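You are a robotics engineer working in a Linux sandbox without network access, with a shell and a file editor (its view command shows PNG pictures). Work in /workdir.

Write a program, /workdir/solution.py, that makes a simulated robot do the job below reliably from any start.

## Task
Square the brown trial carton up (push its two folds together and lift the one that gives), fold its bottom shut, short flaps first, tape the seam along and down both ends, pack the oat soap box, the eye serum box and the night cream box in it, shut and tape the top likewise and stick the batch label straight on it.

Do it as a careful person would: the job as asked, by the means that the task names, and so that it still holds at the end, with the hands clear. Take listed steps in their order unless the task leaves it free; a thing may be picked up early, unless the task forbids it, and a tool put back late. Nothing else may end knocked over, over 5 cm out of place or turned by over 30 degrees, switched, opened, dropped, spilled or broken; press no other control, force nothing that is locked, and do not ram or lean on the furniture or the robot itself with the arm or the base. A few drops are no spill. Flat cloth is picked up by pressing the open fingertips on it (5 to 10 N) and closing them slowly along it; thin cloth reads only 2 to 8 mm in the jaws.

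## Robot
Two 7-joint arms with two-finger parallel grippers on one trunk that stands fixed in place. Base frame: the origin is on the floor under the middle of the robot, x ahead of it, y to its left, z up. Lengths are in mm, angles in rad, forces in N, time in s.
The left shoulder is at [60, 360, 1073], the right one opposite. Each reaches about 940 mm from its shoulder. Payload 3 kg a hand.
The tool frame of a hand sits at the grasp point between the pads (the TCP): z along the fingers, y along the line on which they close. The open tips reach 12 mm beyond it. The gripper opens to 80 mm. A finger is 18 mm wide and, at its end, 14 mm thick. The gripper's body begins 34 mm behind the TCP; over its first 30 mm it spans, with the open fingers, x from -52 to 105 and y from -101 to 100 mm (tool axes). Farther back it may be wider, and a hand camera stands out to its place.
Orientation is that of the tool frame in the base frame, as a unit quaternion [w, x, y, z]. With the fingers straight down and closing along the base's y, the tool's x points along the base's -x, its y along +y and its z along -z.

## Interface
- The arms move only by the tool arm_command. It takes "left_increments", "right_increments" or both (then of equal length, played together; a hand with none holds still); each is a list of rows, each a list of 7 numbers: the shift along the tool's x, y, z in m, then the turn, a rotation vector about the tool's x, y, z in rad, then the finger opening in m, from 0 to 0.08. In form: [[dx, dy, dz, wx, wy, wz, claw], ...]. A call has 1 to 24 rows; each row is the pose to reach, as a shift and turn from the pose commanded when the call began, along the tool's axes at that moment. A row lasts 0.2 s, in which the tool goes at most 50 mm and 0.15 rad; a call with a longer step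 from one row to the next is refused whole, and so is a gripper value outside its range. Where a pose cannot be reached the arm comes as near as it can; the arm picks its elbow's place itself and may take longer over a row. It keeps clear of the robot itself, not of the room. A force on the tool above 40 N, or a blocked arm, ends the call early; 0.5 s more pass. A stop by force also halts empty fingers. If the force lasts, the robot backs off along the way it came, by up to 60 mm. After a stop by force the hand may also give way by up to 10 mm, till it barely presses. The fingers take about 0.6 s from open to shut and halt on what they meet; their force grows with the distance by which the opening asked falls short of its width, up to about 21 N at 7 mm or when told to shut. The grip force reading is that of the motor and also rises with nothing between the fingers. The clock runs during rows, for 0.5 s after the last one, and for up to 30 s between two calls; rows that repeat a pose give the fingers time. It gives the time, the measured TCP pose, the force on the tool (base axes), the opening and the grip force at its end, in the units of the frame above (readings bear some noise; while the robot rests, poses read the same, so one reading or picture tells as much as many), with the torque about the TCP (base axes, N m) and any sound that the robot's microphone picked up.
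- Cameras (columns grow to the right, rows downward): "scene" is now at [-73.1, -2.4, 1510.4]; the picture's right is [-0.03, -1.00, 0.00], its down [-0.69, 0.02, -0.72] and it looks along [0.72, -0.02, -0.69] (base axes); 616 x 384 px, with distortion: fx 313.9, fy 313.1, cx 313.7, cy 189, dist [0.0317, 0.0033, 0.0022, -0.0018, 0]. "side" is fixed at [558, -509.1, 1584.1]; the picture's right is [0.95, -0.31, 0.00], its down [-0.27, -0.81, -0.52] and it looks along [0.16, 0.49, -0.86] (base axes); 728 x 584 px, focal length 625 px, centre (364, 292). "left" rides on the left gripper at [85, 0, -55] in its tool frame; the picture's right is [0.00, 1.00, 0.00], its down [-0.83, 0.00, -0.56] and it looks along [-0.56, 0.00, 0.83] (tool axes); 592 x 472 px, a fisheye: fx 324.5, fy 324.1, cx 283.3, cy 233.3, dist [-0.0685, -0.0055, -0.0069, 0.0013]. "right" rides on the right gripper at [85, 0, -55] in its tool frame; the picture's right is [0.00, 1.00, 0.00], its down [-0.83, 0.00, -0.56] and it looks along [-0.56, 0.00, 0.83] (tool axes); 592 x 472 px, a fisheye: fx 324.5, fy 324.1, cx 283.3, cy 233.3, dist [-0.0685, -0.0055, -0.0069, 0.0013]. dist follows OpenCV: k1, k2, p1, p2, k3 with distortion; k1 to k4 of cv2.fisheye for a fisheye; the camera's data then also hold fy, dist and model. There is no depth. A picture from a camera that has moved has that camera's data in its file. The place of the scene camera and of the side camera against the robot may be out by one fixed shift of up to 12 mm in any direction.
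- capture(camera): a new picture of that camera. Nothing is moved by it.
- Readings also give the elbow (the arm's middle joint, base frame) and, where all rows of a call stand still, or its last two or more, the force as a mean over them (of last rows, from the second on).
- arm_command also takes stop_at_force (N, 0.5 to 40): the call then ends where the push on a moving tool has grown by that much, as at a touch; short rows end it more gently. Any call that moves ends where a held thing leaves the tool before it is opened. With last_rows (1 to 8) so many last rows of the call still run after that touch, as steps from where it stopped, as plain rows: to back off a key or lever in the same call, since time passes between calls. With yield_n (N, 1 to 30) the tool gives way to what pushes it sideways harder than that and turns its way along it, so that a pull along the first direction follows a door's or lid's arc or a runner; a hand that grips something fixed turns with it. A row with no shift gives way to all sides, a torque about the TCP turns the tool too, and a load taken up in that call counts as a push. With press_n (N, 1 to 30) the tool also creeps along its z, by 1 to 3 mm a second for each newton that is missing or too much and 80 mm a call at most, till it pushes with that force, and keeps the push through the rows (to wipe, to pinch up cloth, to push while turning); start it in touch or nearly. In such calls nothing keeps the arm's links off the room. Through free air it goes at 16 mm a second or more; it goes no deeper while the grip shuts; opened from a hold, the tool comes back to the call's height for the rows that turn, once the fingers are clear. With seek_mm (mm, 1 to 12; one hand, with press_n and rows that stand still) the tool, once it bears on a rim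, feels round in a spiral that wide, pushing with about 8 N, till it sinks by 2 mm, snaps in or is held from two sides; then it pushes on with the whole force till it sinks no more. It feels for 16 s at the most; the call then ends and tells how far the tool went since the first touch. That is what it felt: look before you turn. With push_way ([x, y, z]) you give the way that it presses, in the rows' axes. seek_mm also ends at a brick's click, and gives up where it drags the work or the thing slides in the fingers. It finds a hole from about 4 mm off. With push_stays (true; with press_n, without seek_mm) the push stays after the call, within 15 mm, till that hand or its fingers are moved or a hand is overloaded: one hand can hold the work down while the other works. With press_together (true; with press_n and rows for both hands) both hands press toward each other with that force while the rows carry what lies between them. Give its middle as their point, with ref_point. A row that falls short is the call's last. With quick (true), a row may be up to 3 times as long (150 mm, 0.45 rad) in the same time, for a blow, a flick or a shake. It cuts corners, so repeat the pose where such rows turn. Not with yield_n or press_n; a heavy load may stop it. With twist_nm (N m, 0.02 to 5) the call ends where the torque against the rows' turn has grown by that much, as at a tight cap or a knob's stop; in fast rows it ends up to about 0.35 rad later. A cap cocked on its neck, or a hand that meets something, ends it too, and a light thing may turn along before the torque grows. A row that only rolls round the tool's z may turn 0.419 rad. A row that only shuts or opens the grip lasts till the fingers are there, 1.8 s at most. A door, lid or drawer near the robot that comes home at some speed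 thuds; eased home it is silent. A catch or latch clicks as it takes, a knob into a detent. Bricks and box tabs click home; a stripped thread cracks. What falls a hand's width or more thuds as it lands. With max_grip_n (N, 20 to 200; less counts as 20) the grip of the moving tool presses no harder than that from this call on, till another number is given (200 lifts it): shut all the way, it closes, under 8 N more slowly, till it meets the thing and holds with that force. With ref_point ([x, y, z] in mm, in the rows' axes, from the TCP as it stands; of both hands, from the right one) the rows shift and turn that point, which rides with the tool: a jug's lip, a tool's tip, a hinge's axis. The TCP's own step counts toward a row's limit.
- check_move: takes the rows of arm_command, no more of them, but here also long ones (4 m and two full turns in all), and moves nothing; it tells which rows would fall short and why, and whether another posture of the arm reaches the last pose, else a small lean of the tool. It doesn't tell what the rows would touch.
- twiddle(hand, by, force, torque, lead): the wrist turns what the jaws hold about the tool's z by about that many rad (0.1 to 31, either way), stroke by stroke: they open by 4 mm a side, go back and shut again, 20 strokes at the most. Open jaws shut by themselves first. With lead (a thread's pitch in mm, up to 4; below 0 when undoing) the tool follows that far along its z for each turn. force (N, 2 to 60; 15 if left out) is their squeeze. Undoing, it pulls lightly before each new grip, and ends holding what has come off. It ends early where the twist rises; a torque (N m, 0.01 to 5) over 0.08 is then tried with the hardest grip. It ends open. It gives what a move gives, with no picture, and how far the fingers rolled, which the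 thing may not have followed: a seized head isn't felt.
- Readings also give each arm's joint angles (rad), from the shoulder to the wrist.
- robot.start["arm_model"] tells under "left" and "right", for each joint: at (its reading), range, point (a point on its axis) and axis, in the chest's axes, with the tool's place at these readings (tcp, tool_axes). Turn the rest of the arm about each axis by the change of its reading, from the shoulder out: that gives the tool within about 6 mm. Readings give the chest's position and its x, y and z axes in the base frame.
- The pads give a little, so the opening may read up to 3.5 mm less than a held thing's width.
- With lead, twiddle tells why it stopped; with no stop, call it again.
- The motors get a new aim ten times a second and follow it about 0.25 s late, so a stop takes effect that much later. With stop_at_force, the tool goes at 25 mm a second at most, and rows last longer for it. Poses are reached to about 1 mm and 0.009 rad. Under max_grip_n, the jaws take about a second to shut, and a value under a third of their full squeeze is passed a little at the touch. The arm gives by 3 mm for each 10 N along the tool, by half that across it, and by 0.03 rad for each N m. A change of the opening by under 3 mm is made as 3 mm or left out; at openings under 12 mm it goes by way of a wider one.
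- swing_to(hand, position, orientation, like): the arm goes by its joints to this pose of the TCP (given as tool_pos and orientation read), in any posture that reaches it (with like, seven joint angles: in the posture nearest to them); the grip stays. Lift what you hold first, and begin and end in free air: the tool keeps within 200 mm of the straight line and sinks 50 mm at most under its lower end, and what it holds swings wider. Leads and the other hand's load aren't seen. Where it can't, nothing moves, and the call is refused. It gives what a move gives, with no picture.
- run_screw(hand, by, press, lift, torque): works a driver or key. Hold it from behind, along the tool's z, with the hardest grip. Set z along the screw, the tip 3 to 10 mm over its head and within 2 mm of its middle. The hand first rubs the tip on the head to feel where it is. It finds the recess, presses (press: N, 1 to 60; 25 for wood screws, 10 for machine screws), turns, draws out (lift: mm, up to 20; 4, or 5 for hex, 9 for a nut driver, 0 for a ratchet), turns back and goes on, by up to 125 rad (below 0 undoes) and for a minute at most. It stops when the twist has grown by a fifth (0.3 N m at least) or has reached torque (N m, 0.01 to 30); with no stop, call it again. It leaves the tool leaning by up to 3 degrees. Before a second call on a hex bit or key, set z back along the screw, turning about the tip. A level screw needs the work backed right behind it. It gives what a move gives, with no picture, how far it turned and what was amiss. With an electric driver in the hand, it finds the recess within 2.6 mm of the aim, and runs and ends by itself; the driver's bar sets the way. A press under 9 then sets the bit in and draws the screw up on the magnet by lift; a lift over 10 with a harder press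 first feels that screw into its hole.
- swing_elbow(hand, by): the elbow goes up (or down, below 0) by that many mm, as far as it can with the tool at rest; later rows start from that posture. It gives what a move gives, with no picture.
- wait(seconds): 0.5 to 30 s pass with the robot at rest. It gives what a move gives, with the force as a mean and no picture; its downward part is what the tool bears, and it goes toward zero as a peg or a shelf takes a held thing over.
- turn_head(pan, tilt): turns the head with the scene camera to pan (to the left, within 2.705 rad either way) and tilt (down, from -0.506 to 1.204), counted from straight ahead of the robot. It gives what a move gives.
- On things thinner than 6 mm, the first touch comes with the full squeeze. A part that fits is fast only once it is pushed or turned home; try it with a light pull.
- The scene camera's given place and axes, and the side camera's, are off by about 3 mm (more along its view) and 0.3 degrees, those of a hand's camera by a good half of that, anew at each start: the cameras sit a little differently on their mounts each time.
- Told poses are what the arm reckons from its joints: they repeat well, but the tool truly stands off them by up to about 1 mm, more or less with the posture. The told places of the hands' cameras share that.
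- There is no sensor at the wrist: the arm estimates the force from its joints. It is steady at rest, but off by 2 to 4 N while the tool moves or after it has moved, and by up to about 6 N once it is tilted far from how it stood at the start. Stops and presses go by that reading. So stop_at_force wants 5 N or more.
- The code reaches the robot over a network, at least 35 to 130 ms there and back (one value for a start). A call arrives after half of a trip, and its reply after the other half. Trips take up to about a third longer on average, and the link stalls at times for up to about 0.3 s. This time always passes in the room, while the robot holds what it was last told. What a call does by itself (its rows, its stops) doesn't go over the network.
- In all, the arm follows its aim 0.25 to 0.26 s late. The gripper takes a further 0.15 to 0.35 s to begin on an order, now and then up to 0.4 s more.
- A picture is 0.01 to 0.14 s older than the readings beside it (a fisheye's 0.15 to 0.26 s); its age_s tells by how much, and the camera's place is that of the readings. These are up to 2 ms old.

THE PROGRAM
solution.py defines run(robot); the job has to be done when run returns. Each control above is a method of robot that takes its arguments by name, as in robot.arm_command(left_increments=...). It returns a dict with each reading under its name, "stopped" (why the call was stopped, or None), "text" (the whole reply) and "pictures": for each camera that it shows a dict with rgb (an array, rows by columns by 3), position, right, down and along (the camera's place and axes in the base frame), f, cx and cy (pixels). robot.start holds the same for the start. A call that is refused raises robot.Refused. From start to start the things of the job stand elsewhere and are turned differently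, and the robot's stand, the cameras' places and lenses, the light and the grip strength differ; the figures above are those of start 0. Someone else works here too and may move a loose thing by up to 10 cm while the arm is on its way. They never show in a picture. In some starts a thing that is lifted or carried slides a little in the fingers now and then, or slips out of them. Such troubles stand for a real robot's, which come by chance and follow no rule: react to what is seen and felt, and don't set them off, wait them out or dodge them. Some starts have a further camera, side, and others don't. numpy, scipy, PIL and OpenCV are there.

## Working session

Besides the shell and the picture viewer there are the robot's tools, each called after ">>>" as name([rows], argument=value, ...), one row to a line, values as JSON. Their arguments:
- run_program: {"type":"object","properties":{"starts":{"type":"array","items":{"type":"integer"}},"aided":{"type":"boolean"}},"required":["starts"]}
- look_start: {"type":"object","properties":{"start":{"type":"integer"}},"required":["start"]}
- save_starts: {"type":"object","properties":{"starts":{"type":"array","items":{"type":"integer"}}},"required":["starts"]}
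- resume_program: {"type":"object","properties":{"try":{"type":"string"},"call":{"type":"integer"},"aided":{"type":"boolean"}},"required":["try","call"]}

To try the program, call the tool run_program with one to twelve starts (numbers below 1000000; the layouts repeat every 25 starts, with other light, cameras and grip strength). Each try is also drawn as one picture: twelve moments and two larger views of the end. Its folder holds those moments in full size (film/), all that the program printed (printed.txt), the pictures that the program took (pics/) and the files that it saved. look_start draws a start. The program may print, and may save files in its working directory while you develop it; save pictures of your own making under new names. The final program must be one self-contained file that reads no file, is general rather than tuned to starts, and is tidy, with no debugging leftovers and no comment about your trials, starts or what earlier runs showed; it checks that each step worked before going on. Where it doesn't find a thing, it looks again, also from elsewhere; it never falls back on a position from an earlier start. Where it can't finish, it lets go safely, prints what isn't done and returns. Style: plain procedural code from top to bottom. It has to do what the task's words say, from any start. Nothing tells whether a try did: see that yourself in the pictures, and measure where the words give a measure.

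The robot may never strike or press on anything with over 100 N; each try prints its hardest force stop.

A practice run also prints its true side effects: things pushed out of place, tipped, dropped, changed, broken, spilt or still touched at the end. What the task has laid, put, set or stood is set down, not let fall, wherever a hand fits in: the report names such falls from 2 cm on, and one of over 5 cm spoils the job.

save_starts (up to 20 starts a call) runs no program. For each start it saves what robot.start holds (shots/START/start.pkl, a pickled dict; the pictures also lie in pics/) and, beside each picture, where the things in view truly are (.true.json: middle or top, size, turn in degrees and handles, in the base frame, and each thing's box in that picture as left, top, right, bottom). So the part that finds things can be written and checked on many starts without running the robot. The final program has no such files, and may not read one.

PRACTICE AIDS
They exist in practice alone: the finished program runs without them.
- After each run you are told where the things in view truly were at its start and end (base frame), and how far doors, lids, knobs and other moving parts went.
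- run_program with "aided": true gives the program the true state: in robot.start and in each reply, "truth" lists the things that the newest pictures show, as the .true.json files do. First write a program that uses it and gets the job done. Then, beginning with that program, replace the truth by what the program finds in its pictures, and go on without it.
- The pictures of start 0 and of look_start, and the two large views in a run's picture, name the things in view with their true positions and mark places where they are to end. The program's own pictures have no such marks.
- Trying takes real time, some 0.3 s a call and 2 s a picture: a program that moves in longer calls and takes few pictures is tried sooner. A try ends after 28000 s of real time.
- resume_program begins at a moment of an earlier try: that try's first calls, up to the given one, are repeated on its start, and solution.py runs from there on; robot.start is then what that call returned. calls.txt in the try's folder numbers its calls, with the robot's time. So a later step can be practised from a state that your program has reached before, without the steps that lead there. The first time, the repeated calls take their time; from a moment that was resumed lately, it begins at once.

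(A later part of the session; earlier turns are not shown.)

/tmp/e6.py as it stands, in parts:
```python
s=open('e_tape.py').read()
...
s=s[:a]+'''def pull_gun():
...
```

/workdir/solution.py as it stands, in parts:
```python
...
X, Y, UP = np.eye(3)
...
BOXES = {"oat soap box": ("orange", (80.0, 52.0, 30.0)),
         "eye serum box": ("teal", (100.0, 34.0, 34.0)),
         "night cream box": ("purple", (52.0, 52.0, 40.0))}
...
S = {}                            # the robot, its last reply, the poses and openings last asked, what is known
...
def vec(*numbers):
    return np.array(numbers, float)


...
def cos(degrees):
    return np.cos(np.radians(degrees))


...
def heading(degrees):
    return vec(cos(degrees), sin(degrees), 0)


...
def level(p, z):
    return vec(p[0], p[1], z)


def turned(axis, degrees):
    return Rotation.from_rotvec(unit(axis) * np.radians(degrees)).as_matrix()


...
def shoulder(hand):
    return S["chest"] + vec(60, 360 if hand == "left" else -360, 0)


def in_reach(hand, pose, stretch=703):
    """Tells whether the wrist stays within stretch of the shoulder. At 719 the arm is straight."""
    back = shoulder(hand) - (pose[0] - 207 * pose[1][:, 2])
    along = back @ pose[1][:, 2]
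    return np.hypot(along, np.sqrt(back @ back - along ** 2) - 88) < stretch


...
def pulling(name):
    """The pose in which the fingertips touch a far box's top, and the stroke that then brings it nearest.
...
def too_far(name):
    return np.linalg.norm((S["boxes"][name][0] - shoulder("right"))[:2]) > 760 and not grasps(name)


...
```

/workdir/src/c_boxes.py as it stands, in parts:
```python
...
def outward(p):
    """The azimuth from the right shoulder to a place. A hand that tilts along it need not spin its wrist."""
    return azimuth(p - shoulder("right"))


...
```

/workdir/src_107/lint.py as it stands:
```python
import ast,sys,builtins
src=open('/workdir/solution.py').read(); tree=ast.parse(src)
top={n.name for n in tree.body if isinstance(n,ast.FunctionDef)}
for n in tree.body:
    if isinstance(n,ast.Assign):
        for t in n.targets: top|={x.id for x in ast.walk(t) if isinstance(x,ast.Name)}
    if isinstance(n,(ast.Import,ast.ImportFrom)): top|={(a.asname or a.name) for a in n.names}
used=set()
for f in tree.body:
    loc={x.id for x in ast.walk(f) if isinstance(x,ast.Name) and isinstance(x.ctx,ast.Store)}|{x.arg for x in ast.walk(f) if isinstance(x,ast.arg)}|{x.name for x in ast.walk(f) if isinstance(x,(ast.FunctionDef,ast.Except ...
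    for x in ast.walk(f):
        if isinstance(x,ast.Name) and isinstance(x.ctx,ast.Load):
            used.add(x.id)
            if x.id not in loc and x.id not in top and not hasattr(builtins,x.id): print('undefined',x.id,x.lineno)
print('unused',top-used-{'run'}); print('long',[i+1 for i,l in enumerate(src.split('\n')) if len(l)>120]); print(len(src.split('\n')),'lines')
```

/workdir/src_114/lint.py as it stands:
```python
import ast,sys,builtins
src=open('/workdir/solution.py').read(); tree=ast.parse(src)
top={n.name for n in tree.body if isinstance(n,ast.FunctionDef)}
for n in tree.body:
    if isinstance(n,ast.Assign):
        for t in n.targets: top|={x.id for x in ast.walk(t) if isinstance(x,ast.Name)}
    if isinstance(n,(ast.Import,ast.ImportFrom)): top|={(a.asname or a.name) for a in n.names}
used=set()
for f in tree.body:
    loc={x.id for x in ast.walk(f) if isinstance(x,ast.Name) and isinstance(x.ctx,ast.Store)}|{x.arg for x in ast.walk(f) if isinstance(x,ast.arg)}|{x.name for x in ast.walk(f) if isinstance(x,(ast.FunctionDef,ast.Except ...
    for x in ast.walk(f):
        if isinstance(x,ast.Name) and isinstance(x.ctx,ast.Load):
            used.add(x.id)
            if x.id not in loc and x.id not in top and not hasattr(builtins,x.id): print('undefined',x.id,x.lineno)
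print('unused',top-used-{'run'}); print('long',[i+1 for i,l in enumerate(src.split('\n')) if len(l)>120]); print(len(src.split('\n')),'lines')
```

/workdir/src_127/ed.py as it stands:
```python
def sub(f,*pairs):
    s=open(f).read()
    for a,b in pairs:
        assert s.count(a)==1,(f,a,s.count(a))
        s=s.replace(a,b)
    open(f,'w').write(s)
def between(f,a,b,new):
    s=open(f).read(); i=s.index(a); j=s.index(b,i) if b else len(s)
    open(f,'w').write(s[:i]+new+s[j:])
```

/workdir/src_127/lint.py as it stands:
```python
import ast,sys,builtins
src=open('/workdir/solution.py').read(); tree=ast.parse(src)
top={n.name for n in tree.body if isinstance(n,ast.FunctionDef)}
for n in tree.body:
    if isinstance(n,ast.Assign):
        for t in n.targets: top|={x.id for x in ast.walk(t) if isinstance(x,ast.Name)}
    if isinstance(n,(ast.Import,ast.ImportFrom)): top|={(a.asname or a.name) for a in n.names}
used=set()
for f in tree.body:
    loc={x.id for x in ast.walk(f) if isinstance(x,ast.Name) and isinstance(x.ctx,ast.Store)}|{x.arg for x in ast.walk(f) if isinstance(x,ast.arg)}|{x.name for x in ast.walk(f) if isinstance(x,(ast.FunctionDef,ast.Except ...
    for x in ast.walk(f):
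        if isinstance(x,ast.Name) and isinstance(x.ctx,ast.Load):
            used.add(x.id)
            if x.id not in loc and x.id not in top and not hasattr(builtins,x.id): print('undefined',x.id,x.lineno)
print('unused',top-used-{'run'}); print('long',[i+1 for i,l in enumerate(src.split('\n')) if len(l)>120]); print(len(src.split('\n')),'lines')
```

>>> resume_program(try="127_start714", call=444, aided=true)

```text
start 714: the program ran to its end; ended at 1278 s after 97 calls; force stops 0; side effects: none; picture: runs/130_start714/film.png
truly, at the start (base frame, mm): oat soap box middle [766.0, -399.0, 745.0], turned -45.0 degrees; brown trial carton inside top [655.0, 87.0, 808.0], turned -84.0 degrees; eye serum box middle [888.0, -243.0, 747.0], turned 36.0 degrees; night cream box middle [671.0, -263.0, 750.0], turned -152.0 degrees; batch label middle [713.0, 311.0, 805.0], turned -93.0 degrees; brown trial carton left bottom flap middle [611.0, 118.0, 738.0], turned to 0.0 degrees (shut 90.0, open 0.0); brown trial carton front bottom flap middle [611.0, 83.0, 732.0], turned to 0.0 degrees (shut 90.0, open 0.0); brown trial carton left wall middle [696.0, 127.0, 738.0], turned to 2.0 degrees (shut 90.0, open 0.0); label feeder middle [739.0, 310.0, 767.0], turned -93.0 degrees; brown trial carton right bottom flap middle [634.0, -101.0, 734.0], turned to -0.0 degrees (shut 90.0, open 0.0); brown trial carton back bottom flap middle [627.0, -66.0, 741.0], turned to 0.0 degrees (shut 90.0, open 0.0); brown trial carton left top flap middle [780.0, 136.0, 738.0], turned to 0.0 degrees (shut 90.0, open 0.0); brown trial carton front top flap middle [788.0, 101.0, 732.0], turned to 0.0 degrees (shut 90.0, open 0.0); brown trial carton right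 wall middle [719.0, -92.0, 734.0], turned to 2.0 degrees (shut 90.0, open 0.0); brown trial carton back wall middle [715.0, -57.0, 741.0], turned to 178.0 degrees (shut 90.0, open 0.0); brown trial carton back top flap middle [803.0, -48.0, 741.0], turned to 0.0 degrees (shut 90.0, open 0.0)
truly, at the end (base frame, mm): brown trial carton middle [751.0, 3.0, 782.0], turned -139.0 degrees; oat soap box middle [678.0, 82.0, 749.0], turned 132.0 degrees; brown trial carton inside top [701.0, 61.0, 738.0], turned -139.0 degrees; eye serum box middle [690.0, 75.0, 786.0], turned 133.0 degrees; night cream box middle [729.0, 27.0, 754.0], turned 133.0 degrees; batch label middle [713.0, 311.0, 805.0], turned -93.0 degrees; brown trial carton back top flap middle [664.0, 97.0, 861.0], turned to 43.3 degrees (shut 90.0, open 0.0); brown trial carton front top flap middle [734.0, 23.0, 860.0], turned to 44.1 degrees (shut 90.0, open 0.0); brown trial carton right top flap middle [643.0, 12.0, 830.0], turned to 89.2 degrees (shut 90.0, open 0.0); label feeder middle [739.0, 310.0, 767.0], turned -93.0 degrees; brown trial carton left top flap middle [755.0, 108.0, 830.0], turned to 89.3 degrees (shut 90.0, open 0.0); brown trial carton back wall middle [647.0, 116.0, 782.0], turned to 91.7 degrees (shut 90.0, open 0.0); brown trial carton right wall middle [615.0, -14.0, 782.0], turned to 88.3 degrees (shut 90.0, open 0.0)
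truly, parts that move: brown trial carton left bottom flap turns from 90 (shut) to 0 (open) degrees: 0 at the start, 0 to 149.7 on the way, 89.9 at the end; brown trial carton front bottom flap turns from 90 (shut) to 0 (open) degrees: 0 at the start, -76.2 to 90.3 on the way, 90.1 at the end; brown trial carton left wall turns from 90 (shut) to 0 (open) degrees: 2 at the start, 2 to 135 on the way, 88.3 at the end; brown trial carton right bottom flap turns from 90 (shut) to 0 (open) degrees: -0 at the start, -0 to 155.9 on the way, 89.9 at the end; brown trial carton back bottom flap turns from 90 (shut) to 0 (open) degrees: 0 at the start, -75.2 to 90.4 on the way, 90.2 at the end; brown trial carton left top flap turns from 90 (shut) to 0 (open) degrees: 0 at the start, 0 to 152.1 on the way, 89.3 at the end; brown trial carton front top flap turns from 90 (shut) to 0 (open) degrees: 0 at the start, -74.5 to 79.6 on the way, 44.1 at the end; brown trial carton right wall turns from 90 (shut) to 0 (open) degrees: 2 at the start, 2 to 135 on the way, 88.3 at the end
The carton is packed, taped and labelled.
END @97 t=1278.0 real=169
```

```bash
cd /workdir; cat runs/130_start714/log.txt | cut -c1-220
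```

```text
   table 607.0 -563.0
STEP 13 pack the eye serum box @5 t=1060
    fit [698.8  60.1  41. ] 0.978
    T  @9 bt=-41 bw=92 ft=-40 lt=0 rt=0 rw=88 | C [747.0, -1.0, 782.0] y-141 t90 | inside [698.0, 58.0, 738.0] y-141 tNone
    inside eye serum box []
> take_box @12 t=1075
    box eye serum box (array([ 959. , -472.3]), 172, 34.0) true ([957.0, -473.0, 747.0], -8.0, 0)
    box eye serum box (array([ 959.6, -474.7]), 172, 34.0) true ([957.0, -473.0, 747.0], -8.0, 0)
    [on top] @22 r [ 945.1 -470.9  778.9] e[ 0.3 -0.3 -0. ] F[-2.5  1.1 -2. ] g0.0
    [drawn] @23 r [ 874.7 -466.4  779. ] e[-0.2 -0.7  2.1] F[1.3 0.9 1.9] g0.0
    stroke [-69.8   4.9   0. ]
    box eye serum box (array([ 890.1, -469.7]), 172, 34.0) true ([888.0, -469.0, 747.0], -8.0, 0)
> take_box @28 t=1111
    box eye serum box (array([ 890.3, -469. ]), 172, 34.0) true ([888.0, -469.0, 747.0], -8.0, 0)
    grip 30.0
    park eye serum box [ 890.3 -469.   757. ] lean [ 19.3  -2.8 -53.6] -> [ 827. -403.  730.]
    box eye serum box (array([ 827.4, -402.9]), 176, 34.0) true ([826.0, -403.0, 747.0], -3.0, 0)
    fit [698.6  60.4  41. ] 0.977
    T  @45 bt=-41 bw=92 ft=-40 lt=0 rt=0 rw=88 | C [747.0, -1.0, 782.0] y-141 t90 | inside [698.0, 58.0, 738.0] y-141 tNone
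    inside eye serum box []
> take_box @48 t=1147
    box eye serum box (array([ 827.9, -401.4]), 177, 34.0) true ([826.0, -403.0, 747.0], -3.0, 0)
    grip 22.6
> stow @55 t=1159
    [set] @63 r [688.4  72.7 808.4] e[0.3 0.3 0.4] F[0.5 1.9 1.8] g33.0
    fit [698.5  59.9  41.2] 0.976
    T  @69 bt=-41 bw=92 ft=-40 lt=0 rt=0 rw=88 | C [747.0, -1.0, 782.0] y-141 t90 | inside [698.0, 58.0, 738.0] y-141 tNone
    inside eye serum box [1318, 1107]
STEP 14 fold the top shut @71 t=1199
    fit [698.3  60.   41.1] 0.976
    fit [721.   61.5  94.7] 0.682
    T  @74 bt=-41 bw=92 ft=-40 lt=0 rt=0 rw=88 | C [747.0, -1.0, 782.0] y-141 t90 | inside [698.0, 58.0, 738.0] y-141 tNone
    [deep] @83 l [764.2 115.5 814.4] e[-1.6 -3.4  3.8] F[-4.3 -5.1  6.6] g0.0
    [deep] @83 r [631.6   3.9 814.4] e[0.7 2.9 3.8] F[3.7 8.6 4.7] g0.0
    [long] @89 l [667.6  94.7 853.7] e[ 1.2 -1.9  6.4] F[ 1.8 -1.6 10.6] g0.0
    [long] @89 r [728.8  26.7 853.4] e[-1.5  3.4  6.1] F[-6.7  1.3 11.7] g0.0
    fit [643.9  87.9  53.7] 0.714
    fit [698.4  60.1  41.2] 0.968
    T  @97 bt=43 bw=92 ft=44 lt=89 rt=89 rw=88 | C [751.0, 3.0, 782.0] y-139 t90 | inside [701.0, 61.0, 738.0] y-139 tNone
The carton is packed, taped and labelled.
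END @97 t=1278.0 real=169
```

```bash
cd /workdir/src; ./mk.py final && python3 lint.py; python3 - <<'EOF'
import sys, time, numpy as np
sys.path.insert(0, '/workdir')
import solution as s
s.S.update(chest=s.vec(0, 0, 1073), edge=-500.0, front=560.0)
sh = s.shoulder('right')
for name, (_, size) in s.BOXES.items():
    for rel in (0, 45, 90):
        row = []
        for d in range(800, 961, 20):
            p = s.level(sh + d * s.heading(10), 730)
            s.S['boxes'] = {name: (p, 10.0 + rel, size)}
            t = time.time()
            if not s.too_far(name): row.append('  g'); continue
            try:
                pose, stroke = s.pulling(name)
                row.append('%3d' % (d - np.linalg.norm((p + stroke - sh)[:2])))
            except RuntimeError: row.append('  -')
        print(name, rel, *row, round(time.time() - t, 2))
EOF
sed -n '/^def pulling/,/^def too_far/p' ../solution.py
```

```text
unused set()
long []
1940 lines
oat soap box 0   g   g   g   g   g  69  26   -   - 0.03
oat soap box 45   g   g   g  69  69  68  47   -   - 0.03
oat soap box 90   g  69  69  69  69  43   -   -   - 0.03
eye serum box 0   g   g   g   g   g  69  66  -2   - 0.02
eye serum box 45   g   g   g   g  68  68  47   -   - 0.03
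eye serum box 90   g  69  69  69  69  26   -   -   - 0.03
night cream box 0   g   g   g   g   g  50   -   -   - 0.04
night cream box 45   g   g   g   g  69  69 -26   -   - 0.04
night cream box 90   g   g   g   g   g  57   -   -   - 0.04
def pulling(name):
    """The pose in which the fingertips touch a far box's top, and the stroke that then brings it nearest.

    The stroke heads for where the top goes on beyond the fingertips, so that the box does not tip.
    """
    p, yaw, size = S["boxes"][name]
    r, found = facing(outward(p), -44), []
    for x, y in itertools.product(*[np.arange(3 - side / 2, side / 2 - 2, 4) for side in size[:2]]):
        spot = p + turned(UP, yaw) @ vec(x, y, size[2])
        pose = by_tip(spot + 9 * r[:, 0], r)
        for way in map(heading, range(0, 360, 8) if in_reach("right", (pose[0] - 6 * UP, r), 717.5) else []):
            inside = (vec(*size) / 2 - np.abs((vec(spot, spot + 22 * way) - p) @ turned(UP, yaw)))[:, :2].min()
            if inside > 2 and (p + 70 * way)[1] > S["edge"] + 45:
                found.append((min(inside, 14) / 30 - way @ heading(outward(p)), pose, 70 * way))
    need(found, f"the {name} lies out of reach")
    return max(found, key=lambda entry: entry[0])[1:]


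def pull_box(name):
    """Presses the fingertips on a box and draws it nearer."""
    (top, r), stroke = pulling(name)
    travel("right", drawn_in("right", (top + 50 * UP, r)), CLEAR, claw=0)
    if "force" in (attempt({"right": [(top + 12 * UP, r), (top - 6 * UP, r)]}, step=5, stop_at_force=5) or ""):
        low = S["aim"]["right"][0] - 2 * UP
        attempt({"right": [(low, r), (low + stroke, r)]}, step=8)
        p, yaw, size = S["boxes"][name]
        S["boxes"][name] = p + stroke, yaw, size
    shift("right", 90 * UP, step=20)


def too_far(name):
```

```bash
cd /workdir/src; PYTHONPATH=. python3 - <<'EOF'
from ed import *
sub('c_boxes.py', ('''        for way in map(heading, range(0, 360, 8) if in_reach("right", (pose[0] - 6 * UP, r), 717.5) else []):
            inside = (vec(*size) / 2 - np.abs((vec(spot, spot + 22 * way) - p) @ turned(UP, yaw)))[:, :2].min()
            if inside > 2 and (p + 70 * way)[1] > S["edge"] + 45:
                found.append((min(inside, 14) / 30 - way @ heading(outward(p)), pose, 70 * way))
''', '''        if not in_reach("right", (pose[0] - 6 * UP, r), 717.5):
            continue
        for aside in range(-80, 81, 8):
            way = -heading(outward(p) + aside)
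            inside = (vec(*size) / 2 - np.abs((vec(spot, spot + 22 * way) - p) @ turned(UP, yaw)))[:, :2].min()
            if inside > 2 and (p + 70 * way)[1] > S["edge"] + 45:
                found.append((cos(aside) + min(inside, 14) / 30, pose, 70 * way))
'''))
EOF
./mk.py final && python3 lint.py; cat ../runs/*/log.txt | grep '^   table' | awk '{f=$2; e=$3; d=sqrt((f+265-60)^2+(e+62+360)^2); printf "%d %d %d\n", f/5*5, e, d}' | sort -k3 -n | uniq | tail -8; rm -rf ../src_131; cp -r ../src ../src_131; md5sum ../solution.py
```

```text
unused set()
long []
1943 lines
604 -518 814
598 -566 815
598 -572 816
610 -521 820
604 -563 821
610 -524 821
607 -563 824
619 -575 838
c0491fe2a4cbf2c8c90c4abdc35e4256  ../solution.py
```

>>> run_program(starts=[711,714,721,722,723,724,725,726,727,728,729,730])

```text
start 711: the program ran to its end; ended at 1541 s after 665 calls; force stops 0; side effects: none; picture: runs/131_start711/film.png
truly, at the start (base frame, mm): brown trial carton middle [735.0, 305.0, 732.0], turned -90.0 degrees; oat soap box middle [692.0, -212.0, 745.0], turned 38.0 degrees; brown trial carton inside top [690.0, 305.0, 808.0], turned -90.0 degrees; eye serum box middle [817.0, -70.0, 747.0], turned 119.0 degrees; night cream box middle [639.0, -77.0, 750.0], turned 87.0 degrees; batch label middle [675.0, 515.0, 805.0], turned -90.0 degrees; brown trial carton right bottom flap middle [650.0, 120.0, 734.0], turned to -0.0 degrees (shut 90.0, open 0.0); brown trial carton back bottom flap middle [646.0, 155.0, 741.0], turned to 0.0 degrees (shut 90.0, open 0.0); brown trial carton back wall middle [735.0, 155.0, 741.0], turned to 178.0 degrees (shut 90.0, open 0.0); brown trial carton left bottom flap middle [650.0, 340.0, 738.0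], turned to 0.0 degrees (shut 90.0, open 0.0); brown trial carton front bottom flap middle [646.0, 305.0, 732.0], turned to 0.0 degrees (shut 90.0, open 0.0); brown trial carton back top flap middle [824.0, 155.0, 741.0], turned to 0.0 degrees (shut 90.0, open 0.0); label feeder middle [701.0, 515.0, 767.0], turned -90.0 degrees
truly, at the end (base frame, mm): brown trial carton middle [784.0, 40.0, 782.0], turned -91.0 degrees; oat soap box middle [676.0, 40.0, 748.0], turned -180.0 degrees; brown trial carton inside top [707.0, 41.0, 738.0], turned -91.0 degrees; eye serum box middle [687.0, 40.0, 786.0], turned -180.0 degrees; night cream box middle [750.0, 39.0, 754.0], turned 0.0 degrees; batch label middle [673.0, 44.0, 835.0], turned 180.0 degrees; label feeder middle [701.0, 515.0, 767.0], turned -90.0 degrees; brown trial carton left top flap middle [709.0, 113.0, 829.0], turned to 89.9 degrees (shut 90.0, open 0.0); brown trial carton left wall middle [709.0, 152.0, 782.0], turned to 88.8 degrees (shut 90.0, open 0.0)
truly, parts that move: brown trial carton right bottom flap turns from 90 (shut) to 0 (open) degrees: -0 at the start, -0 to 152.6 on the way, 89.7 at the end; brown trial carton back bottom flap turns from 90 (shut) to 0 (open) degrees: 0 at the start, -74.4 to 90.3 on the way, 90 at the end; brown trial carton back wall turns from 90 (shut) to 0 (open) degrees: 178 at the start, 45 to 178 on the way, 91.2 at the end; brown trial carton left bottom flap turns from 90 (shut) to 0 (open) degrees: 0 at the start, 0 to 151 on the way, 89.7 at the end; brown trial carton front bottom flap turns from 90 (shut) to 0 (open) degrees: 0 at the start, -75.6 to 90.3 on the way, 90 at the end; brown trial carton back top flap turns from 90 (shut) to 0 (open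) degrees: 0 at the start, -75.4 to 90.3 on the way, 90.2 at the end; brown trial carton left wall turns from 90 (shut) to 0 (open) degrees: 2 at the start, 2 to 135 on the way, 88.8 at the end; brown trial carton right wall turns from 90 (shut) to 0 (open) degrees: 2 at the start, 2 to 135 on the way, 88.8 at the end
The carton is packed, taped and labelled.

start 714: the program ran to its end; ended at 1580 s after 682 calls; force stops 2, the hardest at 44 N; side effects: none; picture: runs/131_start714/film.png
truly, at the start (base frame, mm): oat soap box middle [766.0, -399.0, 745.0], turned -45.0 degrees; brown trial carton inside top [655.0, 87.0, 808.0], turned -84.0 degrees; eye serum box middle [888.0, -243.0, 747.0], turned 36.0 degrees; night cream box middle [671.0, -263.0, 750.0], turned -152.0 degrees; batch label middle [713.0, 311.0, 805.0], turned -93.0 degrees; brown trial carton left bottom flap middle [611.0, 118.0, 738.0], turned to 0.0 degrees (shut 90.0, open 0.0); brown trial carton front bottom flap middle [611.0, 83.0, 732.0], turned to 0.0 degrees (shut 90.0, open 0.0); brown trial carton left wall middle [696.0, 127.0, 738.0], turned to 2.0 degrees (shut 90.0, open 0.0); label feeder middle [739.0, 310.0, 767.0], turned -93.0 degrees; brown trial carton right bottom flap middle [634.0, -101.0, 734.0], turned to -0.0 degrees (shut 90.0, open 0.0); brown trial carton back bottom flap middle [627.0, -66.0, 741.0], turned to 0.0 degrees (shut 90.0, open 0.0); brown trial carton left top flap middle [780.0, 136.0, 738.0], turned to 0.0 degrees (shut 90.0, open 0.0); brown trial carton front top flap middle [788.0, 101.0, 732.0], turned to 0.0 degrees (shut 90.0, open 0.0); brown trial carton right wall middle [719.0, -92.0, 734.0], turned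 to 2.0 degrees (shut 90.0, open 0.0); brown trial carton back wall middle [715.0, -57.0, 741.0], turned to 178.0 degrees (shut 90.0, open 0.0); brown trial carton back top flap middle [803.0, -48.0, 741.0], turned to 0.0 degrees (shut 90.0, open 0.0)
truly, at the end (base frame, mm): brown trial carton middle [783.0, -28.0, 782.0], turned -91.0 degrees; oat soap box middle [674.0, -28.0, 748.0], turned -179.0 degrees; brown trial carton inside top [706.0, -27.0, 738.0], turned -91.0 degrees; eye serum box middle [685.0, -28.0, 786.0], turned -179.0 degrees; night cream box middle [751.0, -28.0, 753.0], turned -179.0 degrees; batch label middle [673.0, -24.0, 835.0], turned -180.0 degrees; label feeder middle [739.0, 310.0, 767.0], turned -93.0 degrees
truly, parts that move: brown trial carton left bottom flap turns from 90 (shut) to 0 (open) degrees: 0 at the start, 0 to 149 on the way, 89.7 at the end; brown trial carton front bottom flap turns from 90 (shut) to 0 (open) degrees: 0 at the start, -76.4 to 90.4 on the way, 90 at the end; brown trial carton left wall turns from 90 (shut) to 0 (open) degrees: 2 at the start, 2 to 135 on the way, 89.5 at the end; brown trial carton right bottom flap turns from 90 (shut) to 0 (open) degrees: -0 at the start, -0 to 155.3 on the way, 89.7 at the end; brown trial carton back bottom flap turns from 90 (shut) to 0 (open) degrees: 0 at the start, -75.5 to 90.4 on the way, 90 at the end; brown trial carton left top flap turns from 90 (shut) to 0 (open) degrees: 0 at the start, 0 to 151.8 on the way, 90 at the end; brown trial carton front top flap turns from 90 (shut) to 0 (open) degrees: 0 at the start, -73.7 to 90.4 on the way, 90.3 at the end; brown trial carton right wall turns from 90 (shut) to 0 (open) degrees: 2 at the start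, 2 to 135 on the way, 89.5 at the end
The carton is packed, taped and labelled.

start 721: the program ran to its end; ended at 1515 s after 661 calls; force stops 0; side effects: none; picture: runs/131_start721/film.png
truly, at the start (base frame, mm): oat soap box middle [614.0, -282.0, 745.0], turned 171.0 degrees; brown trial carton inside top [690.0, 105.0, 808.0], turned -90.0 degrees; eye serum box middle [643.0, -421.0, 747.0], turned 178.0 degrees; night cream box middle [766.0, -235.0, 750.0], turned 35.0 degrees; batch label middle [675.0, 315.0, 805.0], turned -90.0 degrees; brown trial carton left bottom flap middle [650.0, 140.0, 738.0], turned to 0.0 degrees (shut 90.0, open 0.0); brown trial carton front bottom flap middle [646.0, 105.0, 732.0], turned to 0.0 degrees (shut 90.0, open 0.0); label feeder middle [701.0, 315.0, 767.0], turned -90.0 degrees; brown trial carton right bottom flap middle [650.0, -80.0, 734.0], turned to -0.0 degrees (shut 90.0, open 0.0); brown trial carton left wall middle [735.0, 140.0, 738.0], turned to 2.0 degrees (shut 90.0, open 0.0); brown trial carton back bottom flap middle [646.0, -45.0, 741.0], turned to 0.0 degrees (shut 90.0, open 0.0); brown trial carton right wall middle [735.0, -80.0, 734.0], turned to 2.0 degrees (shut 90.0, open 0.0); brown trial carton left top flap middle [820.0, 140.0, 738.0], turned to 0.0 degrees (shut 90.0, open 0.0); brown trial carton back wall middle [735.0, -45.0, 741.0], turned to 178.0 degrees (shut 90.0, open 0.0); brown trial carton front top flap middle [824.0, 105.0, 732.0], turned to 0.0 degrees (shut 90.0, open 0.0); brown trial carton right top flap middle [820.0, -80.0, 734.0], turned to -0.0 degrees (shut 90.0, open 0.0)
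truly, at the end (base frame, mm): brown trial carton middle [784.0, -35.0, 782.0], turned -91.0 degrees; oat soap box middle [674.0, -35.0, 748.0], turned 0.0 degrees; brown trial carton inside top [708.0, -34.0, 738.0], turned -91.0 degrees; eye serum box middle [686.0, -35.0, 786.0], turned 0.0 degrees; night cream box middle [752.0, -36.0, 754.0], turned -1.0 degrees; batch label middle [675.0, -31.0, 835.0], turned 179.0 degrees; label feeder middle [700.0, 315.0, 767.0], turned -90.0 degrees; blue tape gun middle [762.0, 476.0, 759.0], turned 10.0 degrees; brown trial carton right top flap middle [706.0, -109.0, 829.0], turned to 89.9 degrees (shut 90.0, open 0.0)
truly, parts that move: brown trial carton left bottom flap turns from 90 (shut) to 0 (open) degrees: 0 at the start, 0 to 149.8 on the way, 89.7 at the end; brown trial carton front bottom flap turns from 90 (shut) to 0 (open) degrees: 0 at the start, -76.4 to 90.3 on the way, 90 at the end; brown trial carton right bottom flap turns from 90 (shut) to 0 (open) degrees: -0 at the start, -0 to 155 on the way, 89.7 at the end; brown trial carton left wall turns from 90 (shut) to 0 (open) degrees: 2 at the start, 2 to 135 on the way, 88.9 at the end; brown trial carton back bottom flap turns from 90 (shut) to 0 (open) degrees: 0 at the start, -75 to 90.4 on the way, 90 at the end; brown trial carton right wall turns from 90 (shut) to 0 (open) degrees: 2 at the start, 2 to 135 on the way, 88.9 at the end; brown trial carton left top flap turns from 90 (shut) to 0 (open) degrees: 0 at the start, 0 to 150.7 on the way, 89.9 at the end; brown trial carton back wall turns from 90 (shut) to 0 (open) degrees: 178 at the start, 45 to 178 on the way, 91.1 at the end
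The carton is packed, taped and labelled.

start 722: the program ran to its end; ended at 221 s after 147 calls; force stops 0; side effects: none; picture: runs/131_start722/film.png
truly, at the start (base frame, mm): oat soap box middle [689.0, -330.0, 745.0], turned -150.0 degrees; brown trial carton inside top [671.0, 132.0, 808.0], turned -94.0 degrees; eye serum box middle [912.0, -115.0, 747.0], turned -17.0 degrees; night cream box middle [750.0, -194.0, 750.0], turned -76.0 degrees; batch label middle [759.0, 347.0, 805.0], turned -81.0 degrees; brown trial carton right bottom flap middle [618.0, -50.0, 734.0], turned to -0.0 degrees (shut 90.0, open 0.0); brown trial carton back bottom flap middle [616.0, -14.0, 741.0], turned to 0.0 degrees (shut 90.0, open 0.0); brown trial carton left bottom flap middle [633.0, 170.0, 738.0], turned to 0.0 degrees (shut 90.0, open 0.0); brown trial carton front bottom flap middle [627.0, 135.0, 732.0], turned to 0.0 degrees (shut 90.0, open 0.0); brown trial carton right wall middle [702.0, -56.0, 734.0], turned to 2.0 degrees (shut 90.0, open 0.0); brown trial carton left wall middle [718.0, 164.0, 738.0], turned to 2.0 degrees (shut 90.0, open 0.0); brown trial carton back wall middle [705.0, -21.0, 741.0], turned to 178.0 degrees (shut 90.0, open 0.0); label feeder middle [785.0, 351.0, 767.0], turned -81.0 degrees; brown trial carton right top flap middle [787.0, -62.0, 734.0], turned to -0.0 degrees (shut 90.0, open 0.0); brown trial carton left top flap middle [803.0, 158.0, 738.0], turned to 0.0 degrees (shut 90.0, open 0.0); brown trial carton back top flap middle [793.0, -27.0, 741.0], turned to 0.0 degrees (shut 90.0, open 0.0)
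truly, at the end (base frame, mm): oat soap box middle [676.0, -456.0, 745.0], turned 171.0 degrees; brown trial carton inside top [671.0, 132.0, 808.0], turned -94.0 degrees; eye serum box middle [979.0, -48.0, 747.0], turned -12.0 degrees; night cream box middle [769.0, -456.0, 750.0], turned 172.0 degrees; batch label middle [759.0, 347.0, 805.0], turned -81.0 degrees; label feeder middle [785.0, 351.0, 767.0], turned -81.0 degrees; brown trial carton left bottom flap middle [633.0, 170.0, 738.0], turned to 0.0 degrees (shut 90.0, open 0.0)
truly, parts that move: brown trial carton right bottom flap turns from 90 (shut) to 0 (open) degrees: -0 at the start, -0 to -0 on the way, -0 at the end; brown trial carton back bottom flap turns from 90 (shut) to 0 (open) degrees: 0 at the start, 0 to 0 on the way, 0 at the end; brown trial carton left bottom flap turns from 90 (shut) to 0 (open) degrees: 0 at the start, 0 to 0 on the way, 0 at the end; brown trial carton front bottom flap turns from 90 (shut) to 0 (open) degrees: 0 at the start, 0 to 0 on the way, 0 at the end; brown trial carton right wall turns from 90 (shut) to 0 (open) degrees: 2 at the start, 2 to 2 on the way, 2 at the end; brown trial carton left wall turns from 90 (shut) to 0 (open) degrees: 2 at the start, 2 to 2 on the way, 2 at the end; brown trial carton back wall turns from 90 (shut) to 0 (open) degrees: 178 at the start, 178 to 178 on the way, 178 at the end; brown trial carton right top flap turns from 90 (shut) to 0 (open) degrees: -0 at the start, -0 to -0 on the way, -0 at the end
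Stopped: the eye serum box lies out of reach. Not done: set the boxes aside, square the carton, turn it bottom up, open out its bottom, fold the bottom shut, tape the bottom, slide the carton clear, turn it on its side, turn it upright, open out its top, pack the oat soap box, pack the night cream box, pack the eye serum box, fold the top shut, tape the top, slide the carton clear, lay the label on, press the label down, put the tape gun back, take the hands clear.

start 723: the program ran to its end; ended at 1603 s after 717 calls; force stops 0; side effects: none; picture: runs/131_start723/film.png
truly, at the start (base frame, mm): oat soap box middle [726.0, -355.0, 745.0], turned -102.0 degrees; brown trial carton inside top [666.0, 157.0, 808.0], turned -80.0 degrees; eye serum box middle [716.0, -160.0, 747.0], turned 171.0 degrees; night cream box middle [784.0, -244.0, 750.0], turned 94.0 degrees; batch label middle [638.0, 360.0, 805.0], turned -89.0 degrees; brown trial carton right bottom flap middle [659.0, -32.0, 734.0], turned to -0.0 degrees (shut 90.0, open 0.0); brown trial carton back bottom flap middle [649.0, 2.0, 741.0], turned to 0.0 degrees (shut 90.0, open 0.0); brown trial carton back wall middle [736.0, 18.0, 741.0], turned to 178.0 degrees (shut 90.0, open 0.0); brown trial carton left bottom flap middle [620.0, 185.0, 738.0], turned to 0.0 degrees (shut 90.0, open 0.0); brown trial carton front bottom flap middle [622.0, 149.0, 732.0], turned to 0.0 degrees (shut 90.0, open 0.0); label feeder middle [664.0, 361.0, 767.0], turned -89.0 degrees; brown trial carton back top flap middle [824.0, 33.0, 741.0], turned to 0.0 degrees (shut 90.0, open 0.0); brown trial carton left wall middle [704.0, 200.0, 738.0], turned to 2.0 degrees (shut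 90.0, open 0.0); brown trial carton left top flap middle [787.0, 215.0, 738.0], turned to 0.0 degrees (shut 90.0, open 0.0); brown trial carton front top flap middle [797.0, 181.0, 732.0], turned to 0.0 degrees (shut 90.0, open 0.0); carton leaflet middle [1007.0, 41.0, 863.0], turned -86.0 degrees
truly, at the end (base frame, mm): brown trial carton middle [783.0, 1.0, 782.0], turned -91.0 degrees; oat soap box middle [675.0, 1.0, 748.0], turned 0.0 degrees; brown trial carton inside top [706.0, 3.0, 738.0], turned -91.0 degrees; eye serum box middle [686.0, 1.0, 786.0], turned 0.0 degrees; night cream box middle [749.0, 1.0, 754.0], turned -90.0 degrees; batch label middle [676.0, 5.0, 835.0], turned 179.0 degrees; label feeder middle [664.0, 361.0, 767.0], turned -89.0 degrees; blue tape gun middle [762.0, 524.0, 759.0], turned 11.0 degrees
truly, parts that move: brown trial carton right bottom flap turns from 90 (shut) to 0 (open) degrees: -0 at the start, -0 to 153.8 on the way, 89.7 at the end; brown trial carton back bottom flap turns from 90 (shut) to 0 (open) degrees: 0 at the start, -74.9 to 90.3 on the way, 90 at the end; brown trial carton back wall turns from 90 (shut) to 0 (open) degrees: 178 at the start, 45 to 178 on the way, 91.4 at the end; brown trial carton left bottom flap turns from 90 (shut) to 0 (open) degrees: 0 at the start, 0 to 150.3 on the way, 89.7 at the end; brown trial carton front bottom flap turns from 90 (shut) to 0 (open) degrees: 0 at the start, -76 to 90.3 on the way, 90 at the end; brown trial carton back top flap turns from 90 (shut) to 0 (open) degrees: 0 at the start, -75.6 to 90.3 on the way, 90.2 at the end; brown trial carton left wall turns from 90 (shut) to 0 (open) degrees: 2 at the start, 2 to 135 on the way, 88.6 at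 the end; brown trial carton left top flap turns from 90 (shut) to 0 (open) degrees: 0 at the start, 0 to 150.1 on the way, 89.9 at the end
The carton is packed, taped and labelled.

start 724: the program ran to its end; ended at 1566 s after 694 calls; force stops 0; side effects: none; picture: runs/131_start724/film.png
truly, at the start (base frame, mm): brown trial carton middle [713.0, 156.0, 732.0], turned -98.0 degrees; oat soap box middle [733.0, -326.0, 745.0], turned -107.0 degrees; brown trial carton inside top [669.0, 162.0, 808.0], turned -98.0 degrees; eye serum box middle [913.0, -180.0, 747.0], turned -142.0 degrees; night cream box middle [626.0, -127.0, 750.0], turned -83.0 degrees; batch label middle [665.0, 403.0, 805.0], turned -101.0 degrees; label feeder middle [690.0, 398.0, 767.0], turned -101.0 degrees; brown trial carton back bottom flap middle [605.0, 20.0, 741.0], turned to 0.0 degrees (shut 90.0, open 0.0); brown trial carton back wall middle [693.0, 8.0, 741.0], turned to 178.0 degrees (shut 90.0, open 0.0); brown trial carton left bottom flap middle [634.0, 203.0, 738.0], turned to 0.0 degrees (shut 90.0, open 0.0); brown trial carton front bottom flap middle [625.0, 168.0, 732.0], turned to 0.0 degrees (shut 90.0, open 0.0); brown trial carton left wall middle [718.0, 191.0, 738.0], turned to 2.0 degrees (shut 90.0, open 0.0); brown trial carton back top flap middle [781.0, -4.0, 741.0], turned to 0.0 degrees (shut 90.0, open 0.0); brown trial carton left top flap middle [802.0, 180.0, 738.0], turned to 0.0 degrees (shut 90.0, open 0.0)
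truly, at the end (base frame, mm): brown trial carton middle [783.0, 0.0, 782.0], turned -91.0 degrees; oat soap box middle [675.0, -1.0, 748.0], turned 0.0 degrees; brown trial carton inside top [707.0, 2.0, 738.0], turned -91.0 degrees; eye serum box middle [687.0, 0.0, 786.0], turned 0.0 degrees; night cream box middle [751.0, 0.0, 754.0], turned 180.0 degrees; batch label middle [673.0, 5.0, 835.0], turned 179.0 degrees; label feeder middle [690.0, 398.0, 767.0], turned -101.0 degrees; blue tape gun middle [762.0, 575.0, 759.0], turned 11.0 degrees
truly, parts that move: brown trial carton back bottom flap turns from 90 (shut) to 0 (open) degrees: 0 at the start, -74.8 to 90.3 on the way, 90 at the end; brown trial carton back wall turns from 90 (shut) to 0 (open) degrees: 178 at the start, 45 to 178 on the way, 91.1 at the end; brown trial carton left bottom flap turns from 90 (shut) to 0 (open) degrees: 0 at the start, 0 to 150.9 on the way, 89.7 at the end; brown trial carton front bottom flap turns from 90 (shut) to 0 (open) degrees: 0 at the start, -76 to 90.3 on the way, 90 at the end; brown trial carton left wall turns from 90 (shut) to 0 (open) degrees: 2 at the start, 2 to 135 on the way, 88.9 at the end; brown trial carton back top flap turns from 90 (shut) to 0 (open) degrees: 0 at the start, -75.8 to 90.3 on the way, 90.2 at the end; brown trial carton left top flap turns from 90 (shut) to 0 (open) degrees: 0 at the start, 0 to 149.4 on the way, 89.9 at the end; brown trial carton right top flap turns from 90 (shut) to 0 (open) degrees: -0 at the start, -0 to 154.2 on the way, 90.4 at the end
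The carton is packed, taped and labelled.

start 725: the program ran to its end; ended at 1716 s after 807 calls; force stops 0; side effects: none; picture: runs/131_start725/film.png
truly, at the start (base frame, mm): oat soap box middle [609.0, -346.0, 745.0], turned 164.0 degrees; brown trial carton inside top [690.0, 105.0, 808.0], turned -90.0 degrees; eye serum box middle [826.0, -206.0, 747.0], turned -142.0 degrees; night cream box middle [751.0, -374.0, 750.0], turned -60.0 degrees; batch label middle [675.0, 315.0, 805.0], turned -90.0 degrees; label feeder middle [701.0, 315.0, 767.0], turned -90.0 degrees; brown trial carton left bottom flap middle [650.0, 140.0, 738.0], turned to 0.0 degrees (shut 90.0, open 0.0); brown trial carton right bottom flap middle [650.0, -80.0, 734.0], turned to -0.0 degrees (shut 90.0, open 0.0); brown trial carton front bottom flap middle [646.0, 105.0, 732.0], turned to 0.0 degrees (shut 90.0, open 0.0); brown trial carton left wall middle [735.0, 140.0, 738.0], turned to 2.0 degrees (shut 90.0, open 0.0); brown trial carton back bottom flap middle [646.0, -45.0, 741.0], turned to 0.0 degrees (shut 90.0, open 0.0); brown trial carton right wall middle [735.0, -80.0, 734.0], turned to 2.0 degrees (shut 90.0, open 0.0); brown trial carton left top flap middle [820.0, 140.0, 738.0], turned to 0.0 degrees (shut 90.0, open 0.0); brown trial carton back wall middle [735.0, -45.0, 741.0], turned to 178.0 degrees (shut 90.0, open 0.0); brown trial carton front top flap middle [824.0, 105.0, 732.0], turned to 0.0 degrees (shut 90.0, open 0.0); brown trial carton right top flap middle [820.0, -80.0, 734.0], turned to -0.0 degrees (shut 90.0, open 0.0)
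truly, at the end (base frame, mm): brown trial carton middle [705.0, -3.0, 782.0], turned -141.0 degrees; oat soap box middle [636.0, 79.0, 749.0], turned -50.0 degrees; brown trial carton inside top [657.0, 57.0, 738.0], turned -141.0 degrees; eye serum box middle [724.0, -167.0, 747.0], turned 38.0 degrees; night cream box middle [685.0, 21.0, 754.0], turned -140.0 degrees; batch label middle [675.0, 315.0, 805.0], turned -90.0 degrees; brown trial carton back top flap middle [590.0, 133.0, 862.0], turned to -40.1 degrees (shut 90.0, open 0.0); label feeder middle [701.0, 315.0, 767.0], turned -90.0 degrees; brown trial carton left top flap middle [742.0, 126.0, 867.0], turned to 0.0 degrees (shut 90.0, open 0.0); blue tape gun middle [775.0, 523.0, 759.0], turned 11.0 degrees; brown trial carton back wall middle [605.0, 113.0, 782.0], turned to 92.0 degrees (shut 90.0, open 0.0)
truly, parts that move: brown trial carton left bottom flap turns from 90 (shut) to 0 (open) degrees: 0 at the start, 0 to 152.2 on the way, 89.9 at the end; brown trial carton right bottom flap turns from 90 (shut) to 0 (open) degrees: -0 at the start, -0 to 152.5 on the way, 89.9 at the end; brown trial carton front bottom flap turns from 90 (shut) to 0 (open) degrees: 0 at the start, -75.7 to 90.3 on the way, 90.1 at the end; brown trial carton left wall turns from 90 (shut) to 0 (open) degrees: 2 at the start, 2 to 135 on the way, 88 at the end; brown trial carton back bottom flap turns from 90 (shut) to 0 (open) degrees: 0 at the start, -74.5 to 90.3 on the way, 90.2 at the end; brown trial carton right wall turns from 90 (shut) to 0 (open) degrees: 2 at the start, 2 to 92.5 on the way, 88 at the end; brown trial carton left top flap turns from 90 (shut) to 0 (open) degrees: 0 at the start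, 0 to 0 on the way, 0 at the end; brown trial carton back wall turns from 90 (shut) to 0 (open) degrees: 178 at the start, 45 to 178 on the way, 92 at the end
Stopped: the eye serum box could not be packed. Not done: pack the eye serum box, fold the top shut, tape the top, slide the carton clear, lay the label on, press the label down, put the tape gun back, take the hands clear.

start 726: the program ran to its end; ended at 1542 s after 672 calls; force stops 0; side effects: none; picture: runs/131_start726/film.png
truly, at the start (base frame, mm): brown trial carton middle [677.0, 213.0, 732.0], turned -71.0 degrees; oat soap box middle [753.0, -102.0, 745.0], turned 145.0 degrees; brown trial carton inside top [635.0, 199.0, 808.0], turned -71.0 degrees; eye serum box middle [587.0, -90.0, 747.0], turned -91.0 degrees; night cream box middle [623.0, -197.0, 750.0], turned 135.0 degrees; batch label middle [651.0, 448.0, 805.0], turned -82.0 degrees; brown trial carton left bottom flap middle [585.0, 220.0, 738.0], turned to 0.0 degrees (shut 90.0, open 0.0); brown trial carton front bottom flap middle [593.0, 185.0, 732.0], turned to 0.0 degrees (shut 90.0, open 0.0); brown trial carton back bottom flap middle [641.0, 43.0, 741.0], turned to 0.0 degrees (shut 90.0, open 0.0); brown trial carton left wall middle [666.0, 247.0, 738.0], turned to 2.0 degrees (shut 90.0, open 0.0); label feeder middle [677.0, 452.0, 767.0], turned -82.0 degrees; brown trial carton back wall middle [725.0, 71.0, 741.0], turned to 178.0 degrees (shut 90.0, open 0.0); brown trial carton left top flap middle [746.0, 274.0, 738.0], turned to 0.0 degrees (shut 90.0, open 0.0); brown trial carton front top flap middle [761.0, 242.0, 732.0], turned to 0.0 degrees (shut 90.0, open 0.0)
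truly, at the end (base frame, mm): brown trial carton middle [784.0, 0.0, 782.0], turned -91.0 degrees; oat soap box middle [674.0, 0.0, 748.0], turned 180.0 degrees; brown trial carton inside top [707.0, 2.0, 738.0], turned -91.0 degrees; eye serum box middle [686.0, 0.0, 786.0], turned 0.0 degrees; night cream box middle [751.0, -1.0, 753.0], turned 90.0 degrees; batch label middle [677.0, 2.0, 835.0], turned 179.0 degrees; label feeder middle [677.0, 452.0, 767.0], turned -82.0 degrees
truly, parts that move: brown trial carton left bottom flap turns from 90 (shut) to 0 (open) degrees: 0 at the start, 0 to 150.4 on the way, 89.7 at the end; brown trial carton front bottom flap turns from 90 (shut) to 0 (open) degrees: 0 at the start, -76.3 to 90.3 on the way, 90 at the end; brown trial carton back bottom flap turns from 90 (shut) to 0 (open) degrees: 0 at the start, -74.2 to 90.3 on the way, 90 at the end; brown trial carton left wall turns from 90 (shut) to 0 (open) degrees: 2 at the start, 2 to 135 on the way, 88.9 at the end; brown trial carton back wall turns from 90 (shut) to 0 (open) degrees: 178 at the start, 45 to 178 on the way, 91.1 at the end; brown trial carton left top flap turns from 90 (shut) to 0 (open) degrees: 0 at the start, 0 to 150.1 on the way, 89.9 at the end; brown trial carton front top flap turns from 90 (shut) to 0 (open) degrees: 0 at the start, -74.6 to 90.3 on the way, 90.2 at the end; brown trial carton right bottom flap turns from 90 (shut) to 0 (open) degrees: -0 at the start, -0 to 153.4 on the way, 89.7 at the end
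The carton is packed, taped and labelled.

start 727: the program ran to its end; ended at 1532 s after 675 calls; force stops 0; side effects: tc cream broken; picture: runs/131_start727/film.png
truly, at the start (base frame, mm): brown trial carton middle [735.0, 105.0, 732.0], turned -90.0 degrees; oat soap box middle [617.0, -418.0, 745.0], turned -3.0 degrees; brown trial carton inside top [690.0, 105.0, 808.0], turned -90.0 degrees; eye serum box middle [833.0, -316.0, 747.0], turned 118.0 degrees; night cream box middle [730.0, -294.0, 750.0], turned 59.0 degrees; batch label middle [675.0, 315.0, 805.0], turned -90.0 degrees; label feeder middle [701.0, 315.0, 767.0], turned -90.0 degrees; brown trial carton left bottom flap middle [650.0, 140.0, 738.0], turned to 0.0 degrees (shut 90.0, open 0.0); brown trial carton front bottom flap middle [646.0, 105.0, 732.0], turned to 0.0 degrees (shut 90.0, open 0.0); brown trial carton left wall middle [735.0, 140.0, 738.0], turned to 2.0 degrees (shut 90.0, open 0.0); brown trial carton left top flap middle [820.0, 140.0, 738.0], turned to 0.0 degrees (shut 90.0, open 0.0); brown trial carton front top flap middle [824.0, 105.0, 732.0], turned to 0.0 degrees (shut 90.0, open 0.0); brown trial carton back bottom flap middle [646.0, -45.0, 741.0], turned to 0.0 degrees (shut 90.0, open 0.0); blue tape gun middle [764.0, 469.0, 759.0], turned 10.0 degrees; brown trial carton back wall middle [735.0, -45.0, 741.0], turned to 178.0 degrees (shut 90.0, open 0.0); brown trial carton back top flap middle [824.0, -45.0, 741.0], turned to 0.0 degrees (shut 90.0, open 0.0)
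truly, at the end (base frame, mm): brown trial carton middle [782.0, -30.0, 782.0], turned -91.0 degrees; oat soap box middle [672.0, -31.0, 748.0], turned 180.0 degrees; brown trial carton inside top [705.0, -29.0, 738.0], turned -91.0 degrees; eye serum box middle [684.0, -31.0, 786.0], turned 180.0 degrees; night cream box middle [749.0, -32.0, 753.0], turned 0.0 degrees; batch label middle [674.0, -29.0, 835.0], turned 180.0 degrees; label feeder middle [701.0, 315.0, 767.0], turned -90.0 degrees; blue tape gun middle [762.0, 475.0, 759.0], turned 10.0 degrees; brown trial carton right top flap middle [703.0, -104.0, 829.0], turned to 90.1 degrees (shut 90.0, open 0.0)
truly, parts that move: brown trial carton left bottom flap turns from 90 (shut) to 0 (open) degrees: 0 at the start, 0 to 151.6 on the way, 89.7 at the end; brown trial carton front bottom flap turns from 90 (shut) to 0 (open) degrees: 0 at the start, -76.1 to 90.3 on the way, 90 at the end; brown trial carton left wall turns from 90 (shut) to 0 (open) degrees: 2 at the start, 2 to 135 on the way, 88.8 at the end; brown trial carton left top flap turns from 90 (shut) to 0 (open) degrees: 0 at the start, 0 to 148.8 on the way, 90 at the end; brown trial carton front top flap turns from 90 (shut) to 0 (open) degrees: 0 at the start, -73.8 to 90.3 on the way, 90.3 at the end; brown trial carton back bottom flap turns from 90 (shut) to 0 (open) degrees: 0 at the start, -75.2 to 90.3 on the way, 90 at the end; brown trial carton back wall turns from 90 (shut) to 0 (open) degrees: 178 at the start, 45 to 178 on the way, 91.2 at the end; brown trial carton back top flap turns from 90 (shut) to 0 (open) degrees: 0 at the start, -75.1 to 90.3 on the way, 90.2 at the end
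The carton is packed, taped and labelled.

start 728: the program ran to its end; ended at 1714 s after 784 calls; force stops 0; side effects: none; picture: runs/131_start728/film.png
truly, at the start (base frame, mm): oat soap box middle [664.0, -316.0, 745.0], turned 43.0 degrees; brown trial carton inside top [677.0, 139.0, 808.0], turned -88.0 degrees; eye serum box middle [795.0, -206.0, 747.0], turned 50.0 degrees; night cream box middle [769.0, -316.0, 750.0], turned -54.0 degrees; batch label middle [725.0, 349.0, 805.0], turned -87.0 degrees; brown trial carton right bottom flap middle [642.0, -48.0, 734.0], turned to -0.0 degrees (shut 90.0, open 0.0); brown trial carton back bottom flap middle [637.0, -13.0, 741.0], turned to 0.0 degrees (shut 90.0, open 0.0); brown trial carton right wall middle [727.0, -45.0, 734.0], turned to 2.0 degrees (shut 90.0, open 0.0); brown trial carton left bottom flap middle [636.0, 173.0, 738.0], turned to 0.0 degrees (shut 90.0, open 0.0); brown trial carton back wall middle [726.0, -10.0, 741.0], turned to 178.0 degrees (shut 90.0, open 0.0); brown trial carton front bottom flap middle [633.0, 137.0, 732.0], turned to 0.0 degrees (shut 90.0, open 0.0); label feeder middle [751.0, 350.0, 767.0], turned -87.0 degrees; brown trial carton left wall middle [721.0, 175.0, 738.0], turned to 2.0 degrees (shut 90.0, open 0.0); brown trial carton right top flap middle [812.0, -42.0, 734.0], turned to -0.0 degrees (shut 90.0, open 0.0); brown trial carton back top flap middle [815.0, -7.0, 741.0], turned to 0.0 degrees (shut 90.0, open 0.0)
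truly, at the end (base frame, mm): brown trial carton middle [783.0, -1.0, 782.0], turned -92.0 degrees; oat soap box middle [678.0, 1.0, 748.0], turned 180.0 degrees; brown trial carton inside top [707.0, 2.0, 738.0], turned -92.0 degrees; eye serum box middle [689.0, 1.0, 786.0], turned 180.0 degrees; night cream box middle [751.0, 0.0, 753.0], turned -91.0 degrees; batch label middle [676.0, 3.0, 835.0], turned 179.0 degrees; label feeder middle [751.0, 350.0, 767.0], turned -87.0 degrees
truly, parts that move: brown trial carton right bottom flap turns from 90 (shut) to 0 (open) degrees: -0 at the start, -0 to 153 on the way, 89.7 at the end; brown trial carton back bottom flap turns from 90 (shut) to 0 (open) degrees: 0 at the start, -75 to 90.3 on the way, 90 at the end; brown trial carton right wall turns from 90 (shut) to 0 (open) degrees: 2 at the start, 2 to 135 on the way, 87.5 at the end; brown trial carton left bottom flap turns from 90 (shut) to 0 (open) degrees: 0 at the start, 0 to 150 on the way, 89.7 at the end; brown trial carton back wall turns from 90 (shut) to 0 (open) degrees: 178 at the start, 45 to 178 on the way, 92.5 at the end; brown trial carton front bottom flap turns from 90 (shut) to 0 (open) degrees: 0 at the start, -75.3 to 90.3 on the way, 90 at the end; brown trial carton left wall turns from 90 (shut) to 0 (open) degrees: 2 at the start, 2 to 135 on the way, 87.5 at the end; brown trial carton right top flap turns from 90 (shut) to 0 (open) degrees: -0 at the start, -0 to 149.1 on the way, 89.9 at the end
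The carton is packed, taped and labelled.

start 729: the program ran to its end; ended at 1503 s after 667 calls; force stops 0; side effects: none; picture: runs/131_start729/film.png
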